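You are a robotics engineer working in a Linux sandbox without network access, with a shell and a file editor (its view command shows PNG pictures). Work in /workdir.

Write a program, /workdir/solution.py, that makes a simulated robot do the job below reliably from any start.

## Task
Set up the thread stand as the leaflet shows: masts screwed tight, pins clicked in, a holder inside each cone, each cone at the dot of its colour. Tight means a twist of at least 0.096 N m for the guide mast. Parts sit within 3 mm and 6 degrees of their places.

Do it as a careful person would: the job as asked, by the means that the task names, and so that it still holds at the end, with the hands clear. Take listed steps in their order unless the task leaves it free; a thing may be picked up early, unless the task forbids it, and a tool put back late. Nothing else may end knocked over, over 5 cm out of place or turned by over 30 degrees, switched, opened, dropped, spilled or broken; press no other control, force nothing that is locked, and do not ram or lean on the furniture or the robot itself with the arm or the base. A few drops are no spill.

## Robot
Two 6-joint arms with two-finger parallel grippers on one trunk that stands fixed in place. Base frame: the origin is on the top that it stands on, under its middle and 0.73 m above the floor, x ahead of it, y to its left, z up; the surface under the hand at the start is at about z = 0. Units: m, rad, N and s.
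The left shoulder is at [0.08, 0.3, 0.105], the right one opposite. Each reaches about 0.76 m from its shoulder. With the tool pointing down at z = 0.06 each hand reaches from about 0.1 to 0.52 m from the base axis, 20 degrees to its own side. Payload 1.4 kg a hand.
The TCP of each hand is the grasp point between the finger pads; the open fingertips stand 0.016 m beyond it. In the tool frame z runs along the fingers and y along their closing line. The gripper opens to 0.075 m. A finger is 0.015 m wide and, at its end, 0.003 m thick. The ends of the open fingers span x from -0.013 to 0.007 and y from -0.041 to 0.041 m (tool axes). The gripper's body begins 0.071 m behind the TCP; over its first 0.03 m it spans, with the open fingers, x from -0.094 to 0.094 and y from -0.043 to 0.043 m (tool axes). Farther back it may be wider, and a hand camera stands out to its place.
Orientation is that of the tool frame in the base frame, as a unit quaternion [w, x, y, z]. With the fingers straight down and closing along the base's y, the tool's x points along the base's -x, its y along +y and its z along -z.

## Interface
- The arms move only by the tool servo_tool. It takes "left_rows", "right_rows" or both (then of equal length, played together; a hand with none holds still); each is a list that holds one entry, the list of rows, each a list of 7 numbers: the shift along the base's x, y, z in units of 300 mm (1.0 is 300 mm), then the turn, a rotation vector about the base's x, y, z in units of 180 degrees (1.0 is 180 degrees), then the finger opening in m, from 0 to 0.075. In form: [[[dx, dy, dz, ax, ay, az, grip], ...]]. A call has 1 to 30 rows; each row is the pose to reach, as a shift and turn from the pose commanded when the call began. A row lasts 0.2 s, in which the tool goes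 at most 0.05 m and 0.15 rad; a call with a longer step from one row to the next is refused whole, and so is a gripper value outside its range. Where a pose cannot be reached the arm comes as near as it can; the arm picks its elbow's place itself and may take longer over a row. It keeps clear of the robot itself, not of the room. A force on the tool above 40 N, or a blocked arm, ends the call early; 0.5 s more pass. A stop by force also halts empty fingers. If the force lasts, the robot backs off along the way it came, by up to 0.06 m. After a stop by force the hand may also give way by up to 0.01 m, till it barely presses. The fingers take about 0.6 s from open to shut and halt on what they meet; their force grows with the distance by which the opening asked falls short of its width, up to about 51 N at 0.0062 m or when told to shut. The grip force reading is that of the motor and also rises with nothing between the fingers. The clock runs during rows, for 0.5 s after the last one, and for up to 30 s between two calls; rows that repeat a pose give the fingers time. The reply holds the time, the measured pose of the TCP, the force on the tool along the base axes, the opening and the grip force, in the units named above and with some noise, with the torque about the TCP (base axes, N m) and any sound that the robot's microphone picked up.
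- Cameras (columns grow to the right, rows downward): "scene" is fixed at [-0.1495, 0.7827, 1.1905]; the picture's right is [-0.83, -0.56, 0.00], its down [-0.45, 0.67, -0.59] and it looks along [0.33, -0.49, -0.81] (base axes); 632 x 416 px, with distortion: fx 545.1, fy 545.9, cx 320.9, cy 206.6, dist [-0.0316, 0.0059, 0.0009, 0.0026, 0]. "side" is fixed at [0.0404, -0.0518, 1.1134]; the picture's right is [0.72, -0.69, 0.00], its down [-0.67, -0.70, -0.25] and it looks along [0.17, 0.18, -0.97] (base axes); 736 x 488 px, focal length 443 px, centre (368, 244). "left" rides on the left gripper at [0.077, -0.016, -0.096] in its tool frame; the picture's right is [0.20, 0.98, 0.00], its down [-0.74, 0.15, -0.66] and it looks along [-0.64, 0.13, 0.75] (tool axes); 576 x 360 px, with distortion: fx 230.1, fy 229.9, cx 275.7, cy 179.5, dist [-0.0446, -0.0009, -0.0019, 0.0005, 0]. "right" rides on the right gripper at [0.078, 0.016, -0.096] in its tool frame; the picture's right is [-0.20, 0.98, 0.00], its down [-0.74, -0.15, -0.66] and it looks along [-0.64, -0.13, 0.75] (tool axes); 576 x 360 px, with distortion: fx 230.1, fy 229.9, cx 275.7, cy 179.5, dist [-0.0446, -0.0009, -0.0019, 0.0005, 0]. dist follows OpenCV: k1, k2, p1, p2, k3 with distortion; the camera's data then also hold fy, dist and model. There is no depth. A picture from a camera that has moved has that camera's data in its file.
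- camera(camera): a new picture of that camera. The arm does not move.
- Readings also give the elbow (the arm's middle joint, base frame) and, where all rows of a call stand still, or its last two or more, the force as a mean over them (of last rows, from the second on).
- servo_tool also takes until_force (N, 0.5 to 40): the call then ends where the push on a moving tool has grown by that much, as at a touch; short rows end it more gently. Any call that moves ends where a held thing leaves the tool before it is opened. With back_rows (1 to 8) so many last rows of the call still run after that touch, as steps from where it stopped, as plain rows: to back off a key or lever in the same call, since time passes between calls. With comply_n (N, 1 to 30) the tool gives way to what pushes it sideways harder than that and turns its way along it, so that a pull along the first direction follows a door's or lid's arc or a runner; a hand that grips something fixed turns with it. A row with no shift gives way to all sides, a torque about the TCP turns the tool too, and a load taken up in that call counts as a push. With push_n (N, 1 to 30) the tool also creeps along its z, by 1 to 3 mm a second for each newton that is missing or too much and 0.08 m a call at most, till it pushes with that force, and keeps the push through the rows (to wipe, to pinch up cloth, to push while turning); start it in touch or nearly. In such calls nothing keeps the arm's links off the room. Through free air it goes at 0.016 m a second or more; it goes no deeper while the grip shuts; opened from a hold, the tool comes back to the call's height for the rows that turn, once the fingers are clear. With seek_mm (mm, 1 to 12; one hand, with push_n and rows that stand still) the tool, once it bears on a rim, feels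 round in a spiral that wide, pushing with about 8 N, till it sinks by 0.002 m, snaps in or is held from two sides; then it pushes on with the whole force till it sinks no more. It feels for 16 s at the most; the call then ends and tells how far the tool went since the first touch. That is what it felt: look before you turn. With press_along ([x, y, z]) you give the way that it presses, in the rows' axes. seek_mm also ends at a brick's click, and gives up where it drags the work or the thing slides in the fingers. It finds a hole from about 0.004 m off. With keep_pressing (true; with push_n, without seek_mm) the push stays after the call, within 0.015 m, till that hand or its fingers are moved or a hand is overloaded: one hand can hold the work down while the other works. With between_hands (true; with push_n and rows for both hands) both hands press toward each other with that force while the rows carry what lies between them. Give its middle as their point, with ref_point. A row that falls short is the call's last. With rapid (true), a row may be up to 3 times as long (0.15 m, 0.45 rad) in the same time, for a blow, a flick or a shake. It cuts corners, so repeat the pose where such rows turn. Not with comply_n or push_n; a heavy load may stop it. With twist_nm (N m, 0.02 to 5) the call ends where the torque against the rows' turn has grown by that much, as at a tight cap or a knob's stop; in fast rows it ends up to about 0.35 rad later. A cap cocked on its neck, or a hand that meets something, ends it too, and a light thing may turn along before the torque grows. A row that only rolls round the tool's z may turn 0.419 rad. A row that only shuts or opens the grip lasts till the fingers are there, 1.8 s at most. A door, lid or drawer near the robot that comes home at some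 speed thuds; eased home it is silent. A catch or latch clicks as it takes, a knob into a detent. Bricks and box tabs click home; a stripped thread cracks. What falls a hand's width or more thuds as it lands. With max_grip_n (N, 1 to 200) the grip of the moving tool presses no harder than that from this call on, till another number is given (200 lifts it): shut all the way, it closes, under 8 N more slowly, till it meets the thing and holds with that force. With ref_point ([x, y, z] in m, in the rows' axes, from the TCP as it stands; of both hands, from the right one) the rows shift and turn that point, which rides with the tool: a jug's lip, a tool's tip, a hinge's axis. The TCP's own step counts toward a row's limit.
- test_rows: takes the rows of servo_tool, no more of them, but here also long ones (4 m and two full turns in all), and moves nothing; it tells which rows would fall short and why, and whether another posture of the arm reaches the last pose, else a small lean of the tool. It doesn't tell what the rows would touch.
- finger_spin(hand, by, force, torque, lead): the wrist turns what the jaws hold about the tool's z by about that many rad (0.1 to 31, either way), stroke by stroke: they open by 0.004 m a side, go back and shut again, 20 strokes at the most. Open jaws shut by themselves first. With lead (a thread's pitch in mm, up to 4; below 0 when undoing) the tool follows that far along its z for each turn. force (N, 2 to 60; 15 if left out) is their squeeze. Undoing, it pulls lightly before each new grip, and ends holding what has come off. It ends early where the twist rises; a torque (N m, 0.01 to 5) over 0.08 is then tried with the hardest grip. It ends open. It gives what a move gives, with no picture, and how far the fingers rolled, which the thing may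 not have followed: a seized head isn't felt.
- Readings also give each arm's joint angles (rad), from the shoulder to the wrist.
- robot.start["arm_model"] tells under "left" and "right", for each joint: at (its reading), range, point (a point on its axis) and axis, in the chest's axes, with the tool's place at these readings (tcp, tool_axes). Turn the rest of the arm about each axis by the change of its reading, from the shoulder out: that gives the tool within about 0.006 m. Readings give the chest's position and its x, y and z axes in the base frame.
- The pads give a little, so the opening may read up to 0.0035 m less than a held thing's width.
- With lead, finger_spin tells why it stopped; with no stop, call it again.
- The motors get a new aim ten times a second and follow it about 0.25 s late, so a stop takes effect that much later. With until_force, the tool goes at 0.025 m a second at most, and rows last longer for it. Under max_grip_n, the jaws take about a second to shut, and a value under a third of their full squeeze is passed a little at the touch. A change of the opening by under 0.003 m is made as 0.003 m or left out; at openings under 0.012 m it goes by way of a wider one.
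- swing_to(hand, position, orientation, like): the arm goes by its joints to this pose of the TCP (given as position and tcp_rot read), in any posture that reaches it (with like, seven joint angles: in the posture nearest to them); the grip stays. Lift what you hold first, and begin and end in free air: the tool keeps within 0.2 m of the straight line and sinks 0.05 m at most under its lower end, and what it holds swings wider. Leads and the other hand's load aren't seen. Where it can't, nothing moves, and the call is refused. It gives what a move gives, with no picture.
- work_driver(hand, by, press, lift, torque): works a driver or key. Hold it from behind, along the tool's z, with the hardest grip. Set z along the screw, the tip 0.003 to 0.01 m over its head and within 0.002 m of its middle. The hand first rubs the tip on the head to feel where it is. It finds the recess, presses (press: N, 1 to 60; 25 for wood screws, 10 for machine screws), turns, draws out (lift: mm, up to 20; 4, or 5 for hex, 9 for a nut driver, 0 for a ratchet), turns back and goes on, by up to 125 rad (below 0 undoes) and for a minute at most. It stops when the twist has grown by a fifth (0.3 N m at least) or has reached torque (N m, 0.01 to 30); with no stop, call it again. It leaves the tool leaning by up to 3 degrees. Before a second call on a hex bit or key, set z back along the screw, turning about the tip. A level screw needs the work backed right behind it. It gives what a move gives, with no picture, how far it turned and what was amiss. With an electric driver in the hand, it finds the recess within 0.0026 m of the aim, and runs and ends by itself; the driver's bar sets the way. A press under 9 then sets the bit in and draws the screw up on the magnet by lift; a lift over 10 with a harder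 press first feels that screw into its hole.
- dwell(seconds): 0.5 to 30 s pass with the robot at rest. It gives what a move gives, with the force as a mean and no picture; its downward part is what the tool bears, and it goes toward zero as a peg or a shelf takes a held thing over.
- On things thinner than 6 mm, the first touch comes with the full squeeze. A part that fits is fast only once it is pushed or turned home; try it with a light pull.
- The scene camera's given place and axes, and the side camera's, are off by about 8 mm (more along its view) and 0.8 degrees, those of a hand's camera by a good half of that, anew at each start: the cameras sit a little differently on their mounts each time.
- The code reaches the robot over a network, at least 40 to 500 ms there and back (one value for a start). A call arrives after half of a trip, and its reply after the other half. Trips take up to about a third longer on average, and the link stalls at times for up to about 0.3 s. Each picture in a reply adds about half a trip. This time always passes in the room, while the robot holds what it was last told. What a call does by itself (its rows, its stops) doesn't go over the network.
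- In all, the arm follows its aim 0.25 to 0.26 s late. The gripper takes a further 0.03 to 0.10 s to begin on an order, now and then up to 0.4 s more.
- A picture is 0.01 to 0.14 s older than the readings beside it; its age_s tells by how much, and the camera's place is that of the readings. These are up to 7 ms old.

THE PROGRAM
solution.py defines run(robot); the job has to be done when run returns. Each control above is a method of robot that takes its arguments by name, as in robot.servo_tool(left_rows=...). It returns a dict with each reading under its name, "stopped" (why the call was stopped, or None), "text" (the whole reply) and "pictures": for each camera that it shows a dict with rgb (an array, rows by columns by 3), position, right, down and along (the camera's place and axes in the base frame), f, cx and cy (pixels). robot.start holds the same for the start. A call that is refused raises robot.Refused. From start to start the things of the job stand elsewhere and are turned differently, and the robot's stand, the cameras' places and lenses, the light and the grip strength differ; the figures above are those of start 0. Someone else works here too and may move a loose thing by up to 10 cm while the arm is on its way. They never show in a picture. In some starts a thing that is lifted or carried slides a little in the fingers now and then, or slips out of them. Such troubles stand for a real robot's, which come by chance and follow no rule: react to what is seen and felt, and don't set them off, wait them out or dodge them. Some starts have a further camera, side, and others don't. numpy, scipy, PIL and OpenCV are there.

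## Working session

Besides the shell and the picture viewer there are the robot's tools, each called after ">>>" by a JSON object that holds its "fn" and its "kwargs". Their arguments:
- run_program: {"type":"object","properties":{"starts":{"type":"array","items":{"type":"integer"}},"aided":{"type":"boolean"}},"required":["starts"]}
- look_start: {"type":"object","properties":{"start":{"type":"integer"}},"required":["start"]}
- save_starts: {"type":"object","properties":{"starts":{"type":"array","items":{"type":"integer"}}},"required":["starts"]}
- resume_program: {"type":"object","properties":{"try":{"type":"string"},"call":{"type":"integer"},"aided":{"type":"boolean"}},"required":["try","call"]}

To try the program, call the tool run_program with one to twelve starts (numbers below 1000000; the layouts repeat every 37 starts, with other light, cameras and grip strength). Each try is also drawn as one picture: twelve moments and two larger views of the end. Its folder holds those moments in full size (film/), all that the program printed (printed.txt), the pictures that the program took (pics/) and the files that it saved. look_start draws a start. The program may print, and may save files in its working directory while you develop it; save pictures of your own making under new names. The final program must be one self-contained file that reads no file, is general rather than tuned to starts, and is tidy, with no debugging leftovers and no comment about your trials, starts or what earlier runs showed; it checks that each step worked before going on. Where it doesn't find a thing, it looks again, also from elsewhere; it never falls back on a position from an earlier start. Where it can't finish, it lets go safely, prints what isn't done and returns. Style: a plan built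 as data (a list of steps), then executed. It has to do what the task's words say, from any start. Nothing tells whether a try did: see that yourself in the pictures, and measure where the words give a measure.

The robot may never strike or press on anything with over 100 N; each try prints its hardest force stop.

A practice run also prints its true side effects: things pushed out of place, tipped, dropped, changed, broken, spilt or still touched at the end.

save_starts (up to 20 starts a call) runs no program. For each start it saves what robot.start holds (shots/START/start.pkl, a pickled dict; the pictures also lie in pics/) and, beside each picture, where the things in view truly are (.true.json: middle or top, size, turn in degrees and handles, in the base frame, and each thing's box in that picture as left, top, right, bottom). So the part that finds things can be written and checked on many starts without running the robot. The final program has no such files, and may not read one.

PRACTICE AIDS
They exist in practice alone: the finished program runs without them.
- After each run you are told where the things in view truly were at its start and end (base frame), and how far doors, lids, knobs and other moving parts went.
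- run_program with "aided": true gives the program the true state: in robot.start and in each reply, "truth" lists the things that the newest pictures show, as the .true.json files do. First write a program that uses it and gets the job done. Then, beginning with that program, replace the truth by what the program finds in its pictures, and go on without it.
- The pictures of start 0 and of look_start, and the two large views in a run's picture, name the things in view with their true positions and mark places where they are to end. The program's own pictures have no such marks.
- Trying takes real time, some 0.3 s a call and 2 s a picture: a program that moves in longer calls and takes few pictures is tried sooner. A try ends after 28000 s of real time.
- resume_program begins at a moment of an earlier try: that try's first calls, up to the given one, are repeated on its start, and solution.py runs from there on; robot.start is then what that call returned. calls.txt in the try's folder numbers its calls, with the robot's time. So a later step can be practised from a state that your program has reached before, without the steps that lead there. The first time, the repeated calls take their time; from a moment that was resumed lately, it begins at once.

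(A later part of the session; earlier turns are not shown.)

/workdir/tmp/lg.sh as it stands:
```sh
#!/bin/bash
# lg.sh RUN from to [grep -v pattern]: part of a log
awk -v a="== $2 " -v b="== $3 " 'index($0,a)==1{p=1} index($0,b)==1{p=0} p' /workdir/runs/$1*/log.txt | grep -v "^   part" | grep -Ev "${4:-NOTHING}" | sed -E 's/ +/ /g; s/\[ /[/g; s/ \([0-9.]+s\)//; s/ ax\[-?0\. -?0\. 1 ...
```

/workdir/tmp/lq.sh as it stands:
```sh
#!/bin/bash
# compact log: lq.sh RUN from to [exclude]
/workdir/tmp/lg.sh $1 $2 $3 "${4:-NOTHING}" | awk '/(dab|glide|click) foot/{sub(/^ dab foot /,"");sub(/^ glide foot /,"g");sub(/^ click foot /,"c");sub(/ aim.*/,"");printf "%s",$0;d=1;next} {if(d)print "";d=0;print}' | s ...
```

View /workdir/tmp/m.png

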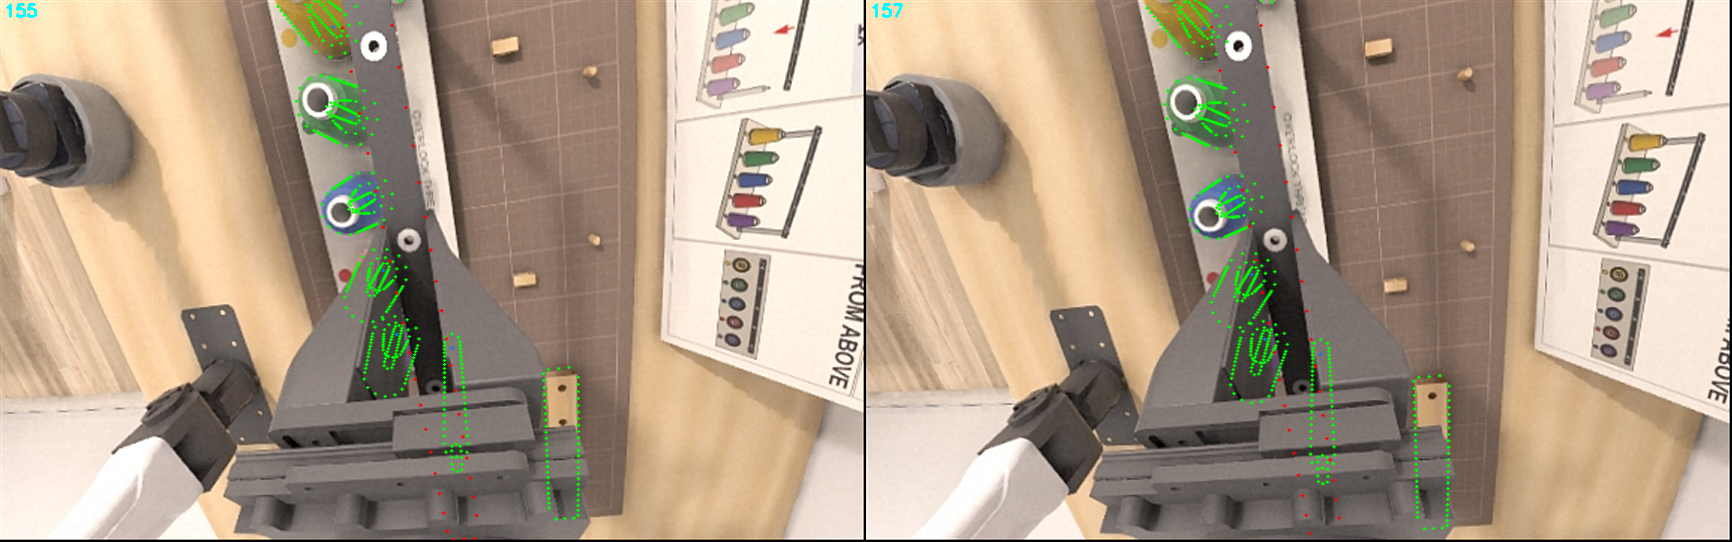

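```bash
cd /workdir/tmp; ./lq.sh 035_start89 16 19 'watch ->|settle|\] regard|\] put|truth' | cut -c1-160 | tail -32; echo; ./lq.sh 035_start74 12 13 'watch ->|settle|\] regard|\] put|truth|plate' | cut -c1-160 | head -60
```

```text
 inspect -> 2 cone[197.8 472.1 24. ] ax[-8. 99. -10.] hue140 s1.00
 first_leg -> left lean 78 at [-7.8 0. 61.7] skew 0.00 to [272.1 89.5 27. ] goal
 [682 t1487] pick left cone[197.8 472.1 24. ] ax[-8. 99. -10.] hue140 s1.00
 v114 l t1493 [210 499 194] plate 0/0 mat 0/2 
 v115 l t1496 [212 483 147] plate 0/0 mat 0/3 
 close -> w 36.4 of 36.2
 pick -> foot[56.6 0. 23.1] ax[-97.8 -0. -20.7] w36.4
 place_for -> wanted
 v116 l t1512 [159 132 101] plate 0/0 mat 5/7 
 regard -> foot[55.5 1.3 24.3] ax[-97.4 -1.9 -22.5] w36.4
[-13. 66.4 60. ][-11.8 67.1 59.5][-11.9 67.2 52.4]g[-12.2 67.2 52.7]g[-9.3 70.4 45.3]g[-11.4 68.5 33.6]g[-11.2 69.6 26.1]g[-10.9 68.7 16. ]g[-11. 69.3 8.1]g[-9.
 put -> off [1.9 -1.4 0.7] 0.7] [-0.2 -0.3 0. ]
 [704 t1534] release off [1.9 -1.4 0.7]
 v117 l t1538 [118 152 43] plate 48/126 mat 1/21 
== 17 put a cone at its dot (5 of 5) call 708 t1538 real 2479 cpu 96 mem 288
 first_leg -> left lean 34 at [0. 0. 60.] skew 0.00 to [270.1 157.5 27. ] goal
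 [708 t1538] inspect cone[440.7 342.3 9. ] hue52 s0.68
 [708 t1538] lose cone[440.7 342.3 9. ] hue52 s0.68
 inspect -> 0 cone[440.7 342.3 9. ] hue52 s0.68
!!! put a cone at its dot (5 of 5): the cone is no longer where it was
!!! put a cone at its dot (5 of 5): no cone for this seat is found
!!! put a cone at its dot (5 of 5): no cone for this seat is found
!!! put a cone at its dot (5 of 5): no cone for this seat is found
!!! put a cone at its dot (5 of 5): no cone for this seat is found
!!! put a cone at its dot (5 of 5): no cone for this seat is found
== 18 put the guide bar on the masts (1 of 1) call 708 t1538 real 2549 cpu 165 mem 288
!!! put the guide bar on the masts (1 of 1): what the guide bar goes on is not in its place
!!! put the guide bar on the masts (1 of 1): what the guide bar goes on is not in its place
!!! put the guide bar on the masts (1 of 1): what the guide bar goes on is not in its place
!!! put the guide bar on the masts (1 of 1): what the guide bar goes on is not in its place
!!! put the guide bar on the masts (1 of 1): what the guide bar goes on is not in its place
!!! put the guide bar on the masts (1 of 1): what the guide bar goes on is not in its place

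== 12 put a holder on its pin (5 of 5) call 519 t1105 real 1817 cpu 54 mem 293
!!! put a holder on its pin (5 of 5): no grasp reaches the holder
!!! put a holder on its pin (5 of 5): no grasp reaches the holder
!!! put a holder on its pin (5 of 5): no grasp reaches the holder
 first_leg -> right lean 42 at [-4.3 -1.1 18.1] skew 0.61 FETCH
 [519 t1105] inspect holder[147.1 -382.2 6.7] ax[66. 57. 49.] s0.56
 refind -> True holder[158.2 -373.6 5.1] ax[-39. -2. 92.] s0.56
 inspect -> 2 holder[158.2 -373.6 5.1] ax[-39. -2. 92.] s1.00
 first_leg -> right lean -45 at [5.6 -1.5 15.7] skew 0.08 FETCH
 [523 t1120] pick right holder[158.2 -373.6 5.1] ax[-39. -2. 92.] s1.00
 close -> w 23.2 of 21.5
 pick -> foot[-10. 0. 19.4] ax[71.4 0. -70. ] w23.2
 place_for -> OTHER [46.8 117.1 4.8] ax[-37. 0. 93.]
 regard -> foot[-10.6 0.5 19.7] ax[71.8 -0. -69.6] w23.0
g[-203.8 75.7 -8.3]g[-203.7 75.4 -12.5]g[-203.9 74.9 -21.3]g[-203.7 74.6 -23.1]
 put -> off [1.5 -0.1 -0.9] -0.9] [0.2 -0.2 -0.2]
 [538 t1149] release off [1.5 -0.1 -0.9]
 first_leg -> right lean -10 at [0. 0. 20.] skew 0.00 to [248.7 -85.4 27. ] goal
 [541 t1152] inspect holder[43.1 117.1 0. ] s1.00
 ! r 1155.0 None ['the right forearm leant on something, up to 15 N']
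 refind -> True holder[43.5 117.6 0. ] s1.00
 inspect -> 1 holder[43.5 117.6 0. ] s1.00
 first_leg -> right lean -10 at [-0. 0. 20.] skew 0.00 to [248.5 -85.3 27. ] goal
 [543 t1155] pick right holder[43.5 117.6 0. ] s1.00
 ! r 1156.7 None ['right hand out of reach, approached as far as the arm can: row 1 (row 1: the arm would meet the other arm; short by 0.013 m and 0.0
!!! put a holder on its pin (5 of 5): the right arm did not get through
 ! r 1157.5 None ['the right forearm leant on something, up to 6 N']
 first_leg -> right lean -10 at [-0. 0. 20.] skew 0.00 to [248.5 -85.3 27. ] goal
 [545 t1158] inspect holder[43.5 117.6 0. ] s1.00
 refind -> True holder[42.9 116.8 0. ] s1.00
 inspect -> 1 holder[42.9 116.8 0. ] s1.00
 first_leg -> right lean -10 at [0. 0. 20.] skew 0.00 to [248.6 -85.5 27. ] goal
 [547 t1161] pick right holder[42.9 116.8 0. ] s1.00
 ! r 1165.4 None ['the right forearm leant on something, up to 8 N']
 ! r 1167.7 None ['the right forearm leant on something, up to 8 N']
 close -> w 22.7 of 20.3
 pick -> foot[-6.2 0. 23.7] ax[18.3 0. -98.3] w22.7
 place_for -> wanted
 regard -> foot[-5.7 0.8 24.3] ax[16.2 -2.3 -98.6] w22.7
[-10.6 -135.3 61.2][-12.1 -136.7 59.8][-11.7 -135.8 52.8]g[-11.7 -135.6 51. ]g[-12.1 -135.3 47.3]g[-11.6 -136. 38.1]g[-11.8 -135.4 29.6]g[-11.7 -135.8 19.4]g[-1
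 put -> off [0.3 0.2 0. ] 0. ] [0.3 0.2 -0.4]
 [568 t1198] release off [0.3 0.2 0. ]
```

```bash
cd /workdir; sed -n 1,240p src/f_plan.py
```

```text
# ---------------------------------------------------------------- keeping clear

def finger_spheres():
    rows = []
    for z in np.array([14.5, 8, 0, -9, -19, -30, -42, -55]) * MM:
        front, back, thick = (np.interp(-z, -FINGER[:, 0], column) for column in FINGER.T[1:])
        radius = thick / 2
        rows.append(beads([front - radius, radius, z], [back + 0.6 * radius, radius, z], radius, 1.6 * radius + 3 * MM))
    return np.concatenate(rows)


def part_spheres(shape):
    if shape is BAR:
        return rod_beads(shape.rods())
    spheres = []
    for low, high, wide, narrow in shape.frusta:
        if wide < 9 * MM:
            spheres.append(beads(Z * (low + wide), Z * (high - wide), wide, 9 * MM))
            continue
        for z in np.linspace(low + 4 * MM, high - 4 * MM, int((high - low) / 0.022) + 2):
            spheres.append(np.c_[circle(8) * (shape.radius(z) - 3 * MM) + Z * z, np.full(8, 4 * MM)])
    return np.concatenate(spheres)


FINGER_SPHERES = finger_spheres()
PALM_SPHERES = np.concatenate([beads([-0.081, y, -0.075], [-0.008, y, -0.075], 0.016, 0.025) for y in span(0.031, 0.031)]
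                              + [beads([-0.044, 0, -0.11], [-0.044, 0, -0.17], 0.033)])
# The links as rods: the frame that carries them, their ends and their radius.
LINK_RODS = ((1, 0.1 * Z, UPPER_ARM * Z, 0.046), (2, FOREARM * Z, FOREARM, 0.04), (3, 0 * Z, -WRIST * Z, 0.045),
             (4, 0 * X, 0.055 * X, 0.036))


def hand_spheres(hand, opening):
    finger = FINGER_SPHERES + [0, opening / 2, 0, 0]
    lens = np.array([0.086, -0.018 * HANDS[hand], -0.11])
    return np.concatenate([finger, finger * [1, -1, 1, 1], PALM_SPHERES, [[*lens, 0.022]],
                           beads([-0.01, 0, -0.125], lens + [-0.02, 0, -0.008], 0.014, 0.02)])


def arm_rods(frames):
    """An arm with its hand as rods, with room to spare."""
    hand = ((6, [-0.044, 0, -0.19], [-0.044, 0, -0.06], 0.07), (6, [-0.02, 0, -0.06], [-0.01, 0, 0.016], 0.055),
            (6, [0, 0, -0.115], [0.1, 0, -0.115], 0.035))
    rods = []
    for link, start, end, radius in LINK_RODS + hand:
        start, end = carry(frames[link], start), carry(frames[link], end)
        cap = unit(end - start) * radius * (link < 6)
        rods.append([*(start - cap), *(end + cap), radius, radius])
    return rods


def box(pose, low, high):
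    """A box as its middle's pose and its half size."""
    low, high = np.asarray(low, float), np.asarray(high, float)
    return pose @ frame((low + high) / 2), (high - low) / 2


class Obstacles:
    """Rods (two ends, two radii) and boxes."""

    def __init__(self, rods, boxes):
        rods = np.array(rods, np.float32)
        self.start, self.size = rods[:, :3], length(rods[:, 3:6] - rods[:, :3])
        self.way, self.wide, self.taper = unit(rods[:, 3:6] - rods[:, :3]), rods[:, 6], rods[:, 7] - rods[:, 6]
        into = inverse(np.array([pose for pose, _ in boxes])).astype(np.float32)
        self.box_axes = np.transpose(into[:, :3, :3], (1, 0, 2)).reshape(-1, 3)
        self.box_shift = into[:, :3, 3].T.reshape(-1, 1)
        self.box_half = np.array([half for _, half in boxes], np.float32).T.reshape(-1, 1)

    def distance(self, points):
        flat = points.reshape(-1, 3).astype(np.float32).T
        along = self.way @ flat - dot(self.start, self.way)[:, None]
        square = (flat * flat).sum(0) - 2 * self.start @ flat + dot(self.start, self.start)[:, None]
        near = np.clip(along, 0, self.size[:, None])
        aside = np.sqrt(np.maximum(square - along * along, 0)) - self.wide[:, None] - near * (self.taper / self.size)[:, None]
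        rods = (np.maximum(aside, 0) ** 2 + (along - near) ** 2).min(0)
        outside = np.maximum(abs(self.box_axes @ flat + self.box_shift) - self.box_half, 0) ** 2
        boxes = outside.reshape(3, -1, flat.shape[1]).sum(0).min(0)
        return np.sqrt(np.minimum(rods, boxes)).reshape(points.shape[:-1])


def trunk(hand):
    """The fixed parts of the robot, and the room that it keeps round the foot of this arm."""
    root = arm_root(hand) * [1, 1, 0]
    rods = [[0, 0, 0, 0, 0, 0.048, 0.052, 0.052], [0, 0, 0, 0, 0, 0.1, 0.033, 0.033], [0, 0, 0.1, -0.162, 0, 0.555, 0.02, 0.02],
            [*root, *(root + 0.115 * Z), 0.061, 0.061]]
    return Obstacles(rods, [box(frame(root), [-0.042, -0.103, 0], [0.042, 0.103, 0.056])])


class Room:
    """The room that one arm has, with its fingers so far open and perhaps a part in them.

    The hand is to stay above the level lid.
    """

    def __init__(self, arm, obstacles, opening, shape=None, in_hand=None, lid=-1.0):
        self.arm, self.obstacles, self.trunk, self.lid = arm, obstacles, trunk(arm.hand), lid
        spheres = hand_spheres(arm.hand, opening)
        spheres[2 * len(FINGER_SPHERES):, 3] += 3 * MM
        if shape is not None:
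            held = part_spheres(shape)
            spheres = np.r_[spheres, np.c_[carry(in_hand, held[:, :3]), held[:, 3]]]
        arm_bodies = [(link, beads(start, end, radius)) for link, start, end, radius in LINK_RODS]
        self.bodies = arm_bodies + [(6, spheres)]
        self.outer_bodies = arm_bodies[2:] + [(6, hand_spheres(arm.hand, OPEN))]

    @staticmethod
    def spheres(bodies, frames):
        return (np.concatenate([carry(frames[:, link], spheres[:, :3]) for link, spheres in bodies], 1),
                np.concatenate([spheres[:, 3] for _, spheres in bodies]))

    def own_gaps(self, postures):
        """The gaps to the robot itself, which goes by what its motors count."""
        frames = links(self.arm.hand, self.arm.counted(postures))
        points, radii = self.spheres(self.outer_bodies, frames)
        upper = carry(inverse(frames[:, 1]), points)
        upper[..., 2] -= np.clip(upper[..., 2], 0, UPPER_ARM)
        return (np.minimum(self.trunk.distance(points), length(upper) - 0.035) - radii).min(1)

    def gaps(self, postures):
        """For each posture: the least gap between the arm and anything else, and its height over the lid."""
        gaps = [np.zeros((0, 2))]
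        for first in range(0, len(postures), 48):
            batch = postures[first:first + 48]
            points, radii = self.spheres(self.bodies, self.arm.locator.links(self.arm.hand, batch))
            over = (points[..., 2] - radii)[:, len(self.bodies[0][1]):].min(1) - self.lid
            gaps.append(np.c_[np.minimum((self.obstacles.distance(points) - radii).min(1), self.own_gaps(batch) - 2 * MM), over])
        return np.concatenate(gaps)

    def clearance(self, postures):
        return self.gaps(postures).min(1)

    def route(self, start, goal, margin=0.015):
        """Postures from start to goal that keep the margin; near both ends less will do."""
        ends = np.array([start, goal])
        least = self.gaps(ends) - [2 * MM, 0.02]

        def clear(postures):
            near = least + [0.08, 0.14] * abs(postures[:, None] - ends).max(2)[..., None]
            return (self.gaps(postures) >= np.minimum([margin, 0], near.min(1))).all(1)

        def leg(a, b):
            return np.linspace(a, b, int(length((b - a) * JOINT_SWEEP) / 0.012) + 2)

        if clear(leg(start, goal)).all():
            return ends
        chance = np.random.default_rng(0)
        for scatter in (0.15, 0.3, 0.5):
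            share = np.clip(chance.uniform(-0.4, 1.4, (260, 1)), 0, 1)
            nodes = start + share * (goal - start) + chance.normal(size=(260, 6)) * scatter * [0.7, 1, 1, 1.3, 1, 1.3]
            nodes -= chance.uniform(0, 2 * scatter, (260, 1)) * [0, 1, 0, 0, 0, 0]
            nodes = nodes[self.arm.room(nodes) > 0.03]
            nodes = np.r_[ends, nodes[clear(nodes)][:70]]
            costs = length((nodes[:, None] - nodes) * JOINT_SWEEP) + 0.03
            checked = set()
            for _ in range(400):
                total, before = dijkstra(costs, indices=0, return_predecessors=True)
                if np.isinf(total[1]):
                    break
                chain = [1]
                while chain[0]:
                    chain.insert(0, before[chain[0]])
                for a, b in zip(chain, chain[1:]):
                    if (a, b) not in checked and not clear(leg(nodes[a], nodes[b])).all():
                        costs[a, b] = costs[b, a] = 0
                        break
                    checked.add((a, b))
                else:
                    return nodes[chain]
        raise Trouble(f"the {self.arm.hand} arm finds no free way")


JOINT_SWEEP = np.array([0.45, 0.45, 0.4, 0.27, 0.22, 0.12])


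def eased(corners, pace=0.045):
    """Rows along a route that start and end gently, and slow down at its corners."""
    rows = []
    for a, b in zip(corners, corners[1:]):
        count = int(max(length((b - a) * JOINT_SWEEP) / pace, abs(b - a).max() / 0.12) * 1.25) + 2
        part = np.arange(1, count + 1) / count
        rows.append(a + (b - a) * (part + part * part * (3 - 2 * part))[:, None] / 2)
    return np.concatenate(rows)


STUD_HEIGHT = 0.014
# Levels are known better than places, so the hands may come this much nearer to what is under them.
GRAZE = 2.5 * MM
# Reckoned from the mat: the walls, and the leaflet, which may stand anywhere along the mat's far side.
WALLS = [([0.38, -2, 0], [1, 2, 2]), ([-2, -1, 0], [2, -0.65, 2])]
LEAFLET, LEAFLET_HALF = frame([0.19, 0, 0]) @ turn(1, 0.2), 0.21
LEAFLET_LINE, LEAFLET_SHIFTS = span(0.36, 6 * MM), span(0.12, 6 * MM)


class World:
    """What stands on the table, as far as it is known. Until the mat is found, the hands keep within bounds."""

    def __init__(self, locator, arms):
        self.locator, self.arms = locator, arms
        self.parts, self.fittings = [], []
        self.mat_known, self.leaflet_votes = False, 0 * LEAFLET_LINE
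        right = min(-0.46, arms["right"].tool[1, 3] - 0.13)
        self.bounds = [box(np.eye(4), [0.47, -2, 0], [1, 2, 2]), box(np.eye(4), [-2, -1, 0], [2, right, 2])]

    def note_leaflet(self, view):
        """Note where the picture shows the leaflet's white, and where the table's wood instead."""
        points = carry(self.locator.mat @ LEAFLET, np.outer(LEAFLET_LINE, Y) + 0.015 * Z)
        colours = np.log(sample(view.rgb, view.project(points)) + 1e-3)
        plain = view.sees(points) & (length(points - view.eye) < 0.45) & (colours.mean(1) > -1)
        white, wood = abs(chroma(colours)) < 0.15, abs(chroma(colours) / WOOD - 1.2) < 0.5
        self.leaflet_votes = np.clip(self.leaflet_votes + plain * (1.0 * white - wood), -2, 2)

    def leaflet(self):
        """The room that the leaflet may take up, by all that has been seen of it."""
        scores = (abs(LEAFLET_LINE - LEAFLET_SHIFTS[:, None]) < LEAFLET_HALF) @ np.sign(self.leaflet_votes)
        shifts, half = LEAFLET_SHIFTS[scores > scores.max() - 1.5], LEAFLET_HALF + 6 * MM
        return box(self.locator.mat @ LEAFLET, [0, shifts[0] - half, -0.1], [0.3, shifts[-1] + half, 0.3])

    def rods(self, hand, without=(), parked=False):
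        locator = self.locator
        rods = [[*stud, *(stud + Z * STUD_HEIGHT), 4 * MM, 4 * MM] for stud in carry(locator.plate, STUDS)]
        rods += [[*(arm_root(side) * [1, 1, 0]), *arm_root(side), 0.04, 0.04] for side in HANDS]
        rods += [[0, 0, 0, 0, 0, 0.05, 0.048, 0.048], [0, 0, 0.1, -0.162, 0, 0.555, 0.02, 0.02]]
        for other in self.arms.values():
            if other.hand != hand:
                rods += arm_rods(locator.links(other.hand, other.rest if parked else other.joints))
        return np.array(rods + self.fittings + [rod for part in self.parts if part not in without for rod in part.rods()])

    def obstacles(self, hand, without=(), parked=False):
        mat, plate = self.locator.mat, self.locator.plate
        boxes = [box(np.eye(4), [-2, -2, -1], [2, 2, -GRAZE])]
        boxes += [box(frame(arm_root(side) * [1, 1, 0]), [-0.041, -0.102, -0.1], [0.041, 0.102, 0.02]) for side in HANDS]
        if self.mat_known:
            boxes += [box(pose, np.r_[-half, -0.1], np.r_[half, -GRAZE]) for pose, half in ((mat, MAT_HALF), (plate, PLATE_HALF))]
            boxes += [self.leaflet()] + [box(mat, low, high) for low, high in WALLS]
        else:
            boxes += self.bounds
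        return Obstacles(self.rods(hand, without, parked), boxes)
```

```bash
cd /workdir && wc -l src/*.py
```

```text
   118 src/a_head.py
    87 src/b_kin.py
   135 src/c_view.py
   476 src/d_model.py
   426 src/e_parts.py
   240 src/f_plan.py
   201 src/g_arm.py
   224 src/h_grasp.py
   145 src/i_look.py
   155 src/j_stock.py
   270 src/k_skills.py
   166 src/l_job.py
  2643 total
```

```bash
cd /workdir && cat src/k_skills.py
```

```text
# ---------------------------------------------------------------- handling the parts

TIGHT = 0.13
# A part is home within HOME of its seat's level, and is led BEARING below that. A dab comes down by DAB.
HOME, BEARING, DAB = 3.7 * MM, 4 * MM, 12 * MM
RUN_UP = 0.014


class Fitter(Stock):
    """Picks parts up, seats them and fastens them."""

    def __init__(self, robot):
        super().__init__(robot)
        self.planner = Planner(self.world, self.finder)

    def open(self, arm, opening):
        if abs(arm.grip - opening) > MM or abs(arm.stance.opening - opening) > 4 * MM:
            arm.hold(1, opening)

    def close(self, arm, width, squeeze, askew=0.0):
        arm.hold(2, 0, max_grip_n=squeeze)
        if not max(3 * MM, width - 6 * MM) < arm.stance.opening < width + 4 * MM + 0.02 * askew:
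            raise Trouble("the fingers did not close on the part")

    def watch(self, arm, part, views):
        """Correct the pose of the part that the hand is going for."""
        views.append(self.look(arm))
        if not (part.seat and part.shape in RODS):
            self.finder.fit(views, part, 1.5 * MM)
            good, in_sight, _ = support(views[-1:], part.signs, part.colour, part.pose[None], 2)[:, 0]
            if in_sight > 60 and good < 0.2 * in_sight:
                part.sureness = 0
        if min(other.sureness for other in self.world.parts) == 0:
            raise Trouble("something is no longer where it was")

    def pick(self, arm, part, grip, views):
        handling = HANDLING[part.shape]
        self.open(arm, handling.opening)
        self.travel(arm, arm.solve(part.pose @ grip @ handling.way_out(grip)))
        self.watch(arm, part, views)
        arm.way_out = handling.way_out(grip)
        arm.glide(part.pose @ grip, 0.008, rest=1)
        self.watch(arm, part, views)
        arm.settle(part.pose @ grip, 1.5 * MM, PAD, 3)
        if part.shape in RODS and part.lying:
            under = carry(part.pose, carry(grip, PAD) * Z)[2] - part.shape.radius(0) - 2 * MM
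            arm.glide(moved(arm.tool, Z * min(under - carry(arm.tool, FINGERTIP[1:4] * [1, 0, 1])[:, 2].min(), 0)), 3 * MM)
        self.close(arm, 2 * part.shape.radius(carry(grip, PAD)[2]), handling.squeeze, abs(grip[0 if part.shape is BAR else 2, 1]))
        arm.take(part, centred(part.shape, inverse(arm.tool) @ part.pose))
        arm.way_out, arm.clear_level = None, arm.tool[2, 3] + part.mouth + LIFT
        part.seat, part.mouth, part.fastened, part.propped = None, 0, False, False
        self.withdraw(arm)

    def holding(self, arm, place, offsets):
        """The tool's poses that hold the part at these offsets from a place."""
        return moved(place.now(self.locator) @ inverse(arm.in_hand), offsets)

    def offset(self, arm, place):
        return (arm.tool @ arm.in_hand - place.now(self.locator))[:3, 3]

    def best_offset(self, arm, place, offsets, wanted):
        """Of the offsets from a place that are wanted most, a near one that leaves the arm room."""
        postures = arm.solve(self.holding(arm, place, offsets))
        gaps = np.where(arm.room(postures) > 0.03, self.room(arm).gaps(np.nan_to_num(postures))[:, 0], -1)
        return offsets[np.argmax(wanted + 300 * np.minimum(gaps, 6 * MM) - 3 * length(offsets - self.offset(arm, place)))]

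    def touch_off(self, arm, seat):
        """Feel how far a rod sticks out of the fingers, on the plate beside its seat."""
        middle, above = seat.now(self.locator)[:3, 3], Z * (seat.mouth + LIFT)
        level = Z * (PLATE_TOP - middle[2])
        spots = circle(12) * (arm.held.shape.radius(0) + 9 * MM) + level + 6 * MM * Z
        spot = self.best_offset(arm, seat, spots, within(self.locator.plate, PLATE_HALF, middle + spots, -0.01)) * [1, 1, 0]
        arm.glide(self.holding(arm, seat, spot + above))
        arm.glide(self.holding(arm, seat, spot + level - 6 * MM * Z), 0.008)
        arm.take(arm.held, arm.in_hand @ frame(Z * (level - self.offset(arm, seat))))
        arm.glide(self.holding(arm, seat, spot + above))
        arm.check_hold()

    def show_foot(self, arm, seat):
        """Hold a rod where its foot shows against a plain ground: a mast's over the mat, a pin's over the plate."""
        locator, foot = self.locator, TELLTALES[arm.held.shape][0]
        offsets = lattice(span(0.042, 0.007), span(0.042, 0.007), [seat.mouth + LIFT])
        tools = self.holding(arm, seat, offsets)
        eyes = (tools @ locator.mount(arm.hand))[:, None, :3, 3]
        halo = np.concatenate([circle(8) * (foot.radius(0) + 3 * MM) + Z * z for z in (-4 * MM, 0, foot.height)])
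        sights = carry(tools @ arm.in_hand, halo) - eyes
        ground = eyes + sights * (PLATE_TOP - eyes[..., 2:]) / sights[..., 2:]
        plain = within(locator.plate, PLATE_HALF, ground)
        if arm.held.shape is MAST:
            plain = ~plain
        else:
            plain &= length(ground[:, :, None] - carry(locator.plate, np.r_[HOLES, DOTS, STUDS])).min(2) > 8 * MM
        arm.glide(self.holding(arm, seat, self.best_offset(arm, seat, offsets, 2 * plain.mean(1))))

    def regard(self, arm):
        """See how the part lies in the fingers: as a rule within its play, at times slid or pivoted well beyond."""
        shape, view = arm.held.shape, copy.copy(self.look(arm))
        view.depth = view.depth_to_held
        arm.take(arm.held, pose_in_hand(view, arm.tool, arm.held, arm.in_hand, self.chance))

    def put(self, arm, wanted):
        """Bring the part that the hand holds down on one of these places, or else on free ground. Gives the place."""
        part, (place, in_hand) = arm.held, self.planner.place_for(arm, wanted)
        arm.take(part, in_hand)
        above = Z * (place.mouth + LIFT)
        self.travel(arm, arm.solve(self.holding(arm, place, above)))
        arm.clear_level, arm.heard_click = self.holding(arm, place, above)[2, 3], False
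        if part.shape in RODS and place.on_plate:
            self.touch_off(arm, place)
            self.show_foot(arm, place)
        self.regard(arm)
        if place.mouth:
            self.peck(arm, place)
        else:
            self.lower(arm, place, 0 * Z)
        if part.shape is BAR and place.on_plate:
            self.regard(arm)
            ends = BAR.rods()[0, :6].reshape(2, 3)
            if length(carry(inverse(place.now(self.locator)) @ arm.tool @ arm.in_hand, ends)[:, :2] - ends[:, :2]).max() > 4 * MM:
                raise Trouble("the guide bar is not down on both pegs")
        return place

    def lower(self, arm, place, aside):
        """Take the part down step by step for as long as it follows, most gently at first."""
        goal = first = self.offset(arm, place)[2]
        for step in itertools.chain([4 * MM] * 2, itertools.repeat(9 * MM)):
            goal = max(goal - step, -BEARING)
            arm.glide(self.holding(arm, place, aside * (1 + max(goal, 0) / max(first, MM)) / 2 + goal * Z), step / 2.2)
            arm.check_hold()
            if goal == -BEARING or self.offset(arm, place)[2] - goal > step + MM:
                return

    def dab(self, arm, seat, aim):
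        """Lift the part and bring it slowly down to this offset from its seat; gives where it got to.

        Each joint comes from the same side every time, so that friction leaves the same miss.
        """
        here = self.offset(arm, seat)
        way = np.r_[[here + Z * max(aim[2] + DAB - here[2], 0)], aim + np.outer(np.linspace(DAB, 0, 8), Z)]
        lifted, *descent = arm.solve(self.holding(arm, seat, way))
        turns = descent[-1] - descent[0]
        run_up = np.where(abs(turns) > 0.004, np.sign(turns), [1, 1, 1, 1, -1, 1]) * np.maximum(RUN_UP - abs(turns), 0)
        arm.follow([lifted, *(descent[0] - np.outer([1, 1, 0.5], run_up)), *descent], rest=1)
        arm.check_hold()
        return self.offset(arm, seat)

    def peck(self, arm, seat):
        """Dab the part's foot where its seat most likely is, until it is home.

        Dabs in the air tell first how the arm misses. The part may catch at more than one level
        on its way; at each the search begins anew.
        """
        capture = HANDLING[arm.held.shape].capture
        steps = span(np.clip(4.5 * capture, 6 * MM, 9 * MM), MM / 4)
        grid = lattice(steps, steps, [0])
        likely = (1 + (length(grid) ** 2 + (grid @ arm.tool[:3, 1]) ** 2) / (1.3 * capture) ** 2) ** -2
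        odds, level, stray, hover = likely, seat.mouth, 0 * Z, Z * (seat.mouth + 4 * MM)
        arm.glide(self.holding(arm, seat, hover + Z * (LIFT - 4 * MM)))
        for gain in (1, 0.6, 0.5):
            miss = self.dab(arm, seat, hover + stray) - hover
            stray = np.clip(stray - gain * miss, -4 * MM, 4 * MM)
            if gain < 1 and length(miss[:2]) < MM:
                break
        for _ in range(24 if capture < 1.5 * MM else 10):
            aim = grid[cv2.GaussianBlur(odds.reshape(len(steps), -1), (0, 0), 1 + capture / MM).argmax()]
            here = self.dab(arm, seat, aim + stray + Z * (level - 3.5 * MM))
            landed = here * [1, 1, 0]
            stray = np.clip(stray - 0.35 * (landed - aim), -5 * MM, 5 * MM)
            if here[2] < level - 1.7 * MM:
                self.lower(arm, seat, landed + stray * [1, 1, 0])
                here = self.offset(arm, seat)
            astray = length(here[:2]) > capture + 6 * MM or arm.held.shape is MAST and here[2] < -0.7 * FASTENING_TRAVEL
            if here[2] < level - 8 * MM and astray:
                break
            if here[2] < HOME:
                return
            odds = odds if abs(here[2] - level) < 4 * MM else likely
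            odds, level = odds * (1 - 0.85 / (1 + (length(grid - landed) / capture) ** 6)), here[2]
        raise Trouble(f"the {arm.held.shape.name} does not find its seat")

    def click(self, arm):
        """Press the pin that stands in its hole until it snaps in; tells whether it did."""
        for force in (6, 10, 14, 18, 23, 28):
            if not arm.heard_click:
                arm.follow(arm.solve(moved(arm.tool, -2 * MM * Z))[None], 1, force=-force * Z, point=arm.in_hand[:3, 3])
        return arm.heard_click

    def release(self, arm, place, sunk=0.0):
        part, handling = arm.held, HANDLING[arm.held.shape]
        arm.glide(arm.tool)
        part.pose = moved(place.now(self.locator), -sunk * Z if place.on_plate else self.offset(arm, place) * [1, 1, 0])
        if part.upright and not place.on_plate:
            part.pose = self.finder.rested(part.shape, part.middle, np.eye(4))
        part.mouth = place.mouth + sunk
        if place.on_plate:
            part.seat, part.local = place, inverse(self.locator.plate) @ part.pose
        arm.way_out = handling.way_out(inverse(arm.in_hand))
        arm.take(None, None)
        arm.hold(1, handling.opening)
        self.withdraw(arm)

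    def let_go(self, arm):
        """Set down what the hand holds: on free ground, or failing that on whatever is under it."""
        with contextlib.suppress(Trouble):
            self.release(arm, self.put(arm, []))
        if arm.held and arm.has_hold():
            place = Place(self.finder.rested(arm.held.shape, arm.held.middle, frame(0 * Z, arm.held.pose[:3, :3])))
            self.lower(arm, place, 0 * Z)
            self.release(arm, place)

    def screw(self, mast):
        """Turn the mast that stands on its stud, stroke by stroke, until it resists with more than TIGHT.

        The fingers slip on it before the thread can come to harm.
        """
        arm, grips, door = self.planner.screwing(mast)
        handling = HANDLING[MAST]

        def stroke(grips, **options):
            reply = arm.follow(arm.solve(mast.seat.now(self.locator) @ grips), rapid=True, **options)
            if reply["stopped"]:
                raise Trouble("the hand is stopped at the mast")
            return reply[arm.hand + "_moment"][2]

        self.open(arm, handling.opening)
        self.travel(arm, arm.solve(mast.seat.now(self.locator) @ grips[door] @ frame(handling.retreat)))
        self.look(arm)
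        arm.way_out = frame(handling.retreat)
        arm.glide(mast.seat.now(self.locator) @ grips[door], 0.01)
        stroke(grips[door::-1])
        self.look(arm)
        idle, turned, resisted = stroke(grips), 0, 0
        while resisted < 2 and turned < 9:
            stroke(grips[::-1])
            self.close(arm, 2 * MAST.radius(0.09), 40 if turned < 5.6 else 200)
            torque = stroke(grips, force=-1.5 * Z, point=PAD) - idle
            resisted = resisted + 1 if torque > TIGHT else 0
            turned += (len(grips) - 1) / 36
            arm.glide(arm.tool)
            arm.hold(1, handling.opening)
        stroke(grips[door:][::-1])
        self.withdraw(arm)
        self.locator.loosen_plate(MM, 0.005)
        if resisted < 2:
            raise Trouble("the mast does not get tight")
        mast.local, mast.fastened = moved(mast.seat.pose, -FASTENING_TRAVEL * Z), True


def pose_in_hand(view, tool, part, in_hand, chance):
    shape, signs, play = part.shape, TELLTALES[part.shape], HANDLING[part.shape].play
    firmness = max(2, support([view], signs, part.colour, (tool @ in_hand)[None])[1, 0] / 30)
    along = in_hand[:3, 0 if shape is BAR else 2]
    ways = np.r_[np.c_[[np.cross(Y, along), Y, along], np.zeros((3, 3))], np.c_[np.zeros((2, 3)), [Y, np.cross(Y, along)]]]

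    def moves(steps):
        return tool @ nudge(frame(PAD), steps @ ways) @ frame(-PAD) @ in_hand

    (steady, merit), (slid, other_merit) = (best_pose([view], signs, part.colour, moves, spreads, chance, firmness)
                                            for spreads in (play, play * [2.5, 1, 2.5, 3, 1]))
    return inverse(tool) @ (slid if other_merit > merit + 0.1 * abs(merit) + 2 * firmness else steady)


def centred(shape, in_hand):
    """The pose that a part takes between the fingers when they close on it."""
    axis = in_hand[:3, 2]
    facing = in_hand[:3, 1] * np.sign(in_hand[1, 1]) if shape is BAR else unit(Y - axis * axis[1])
    in_hand = nudge(frame(PAD), np.r_[0 * Z, np.cross(facing, Y)]) @ frame(-PAD) @ in_hand
    return moved(in_hand, -Y * in_hand[1, 3])
```

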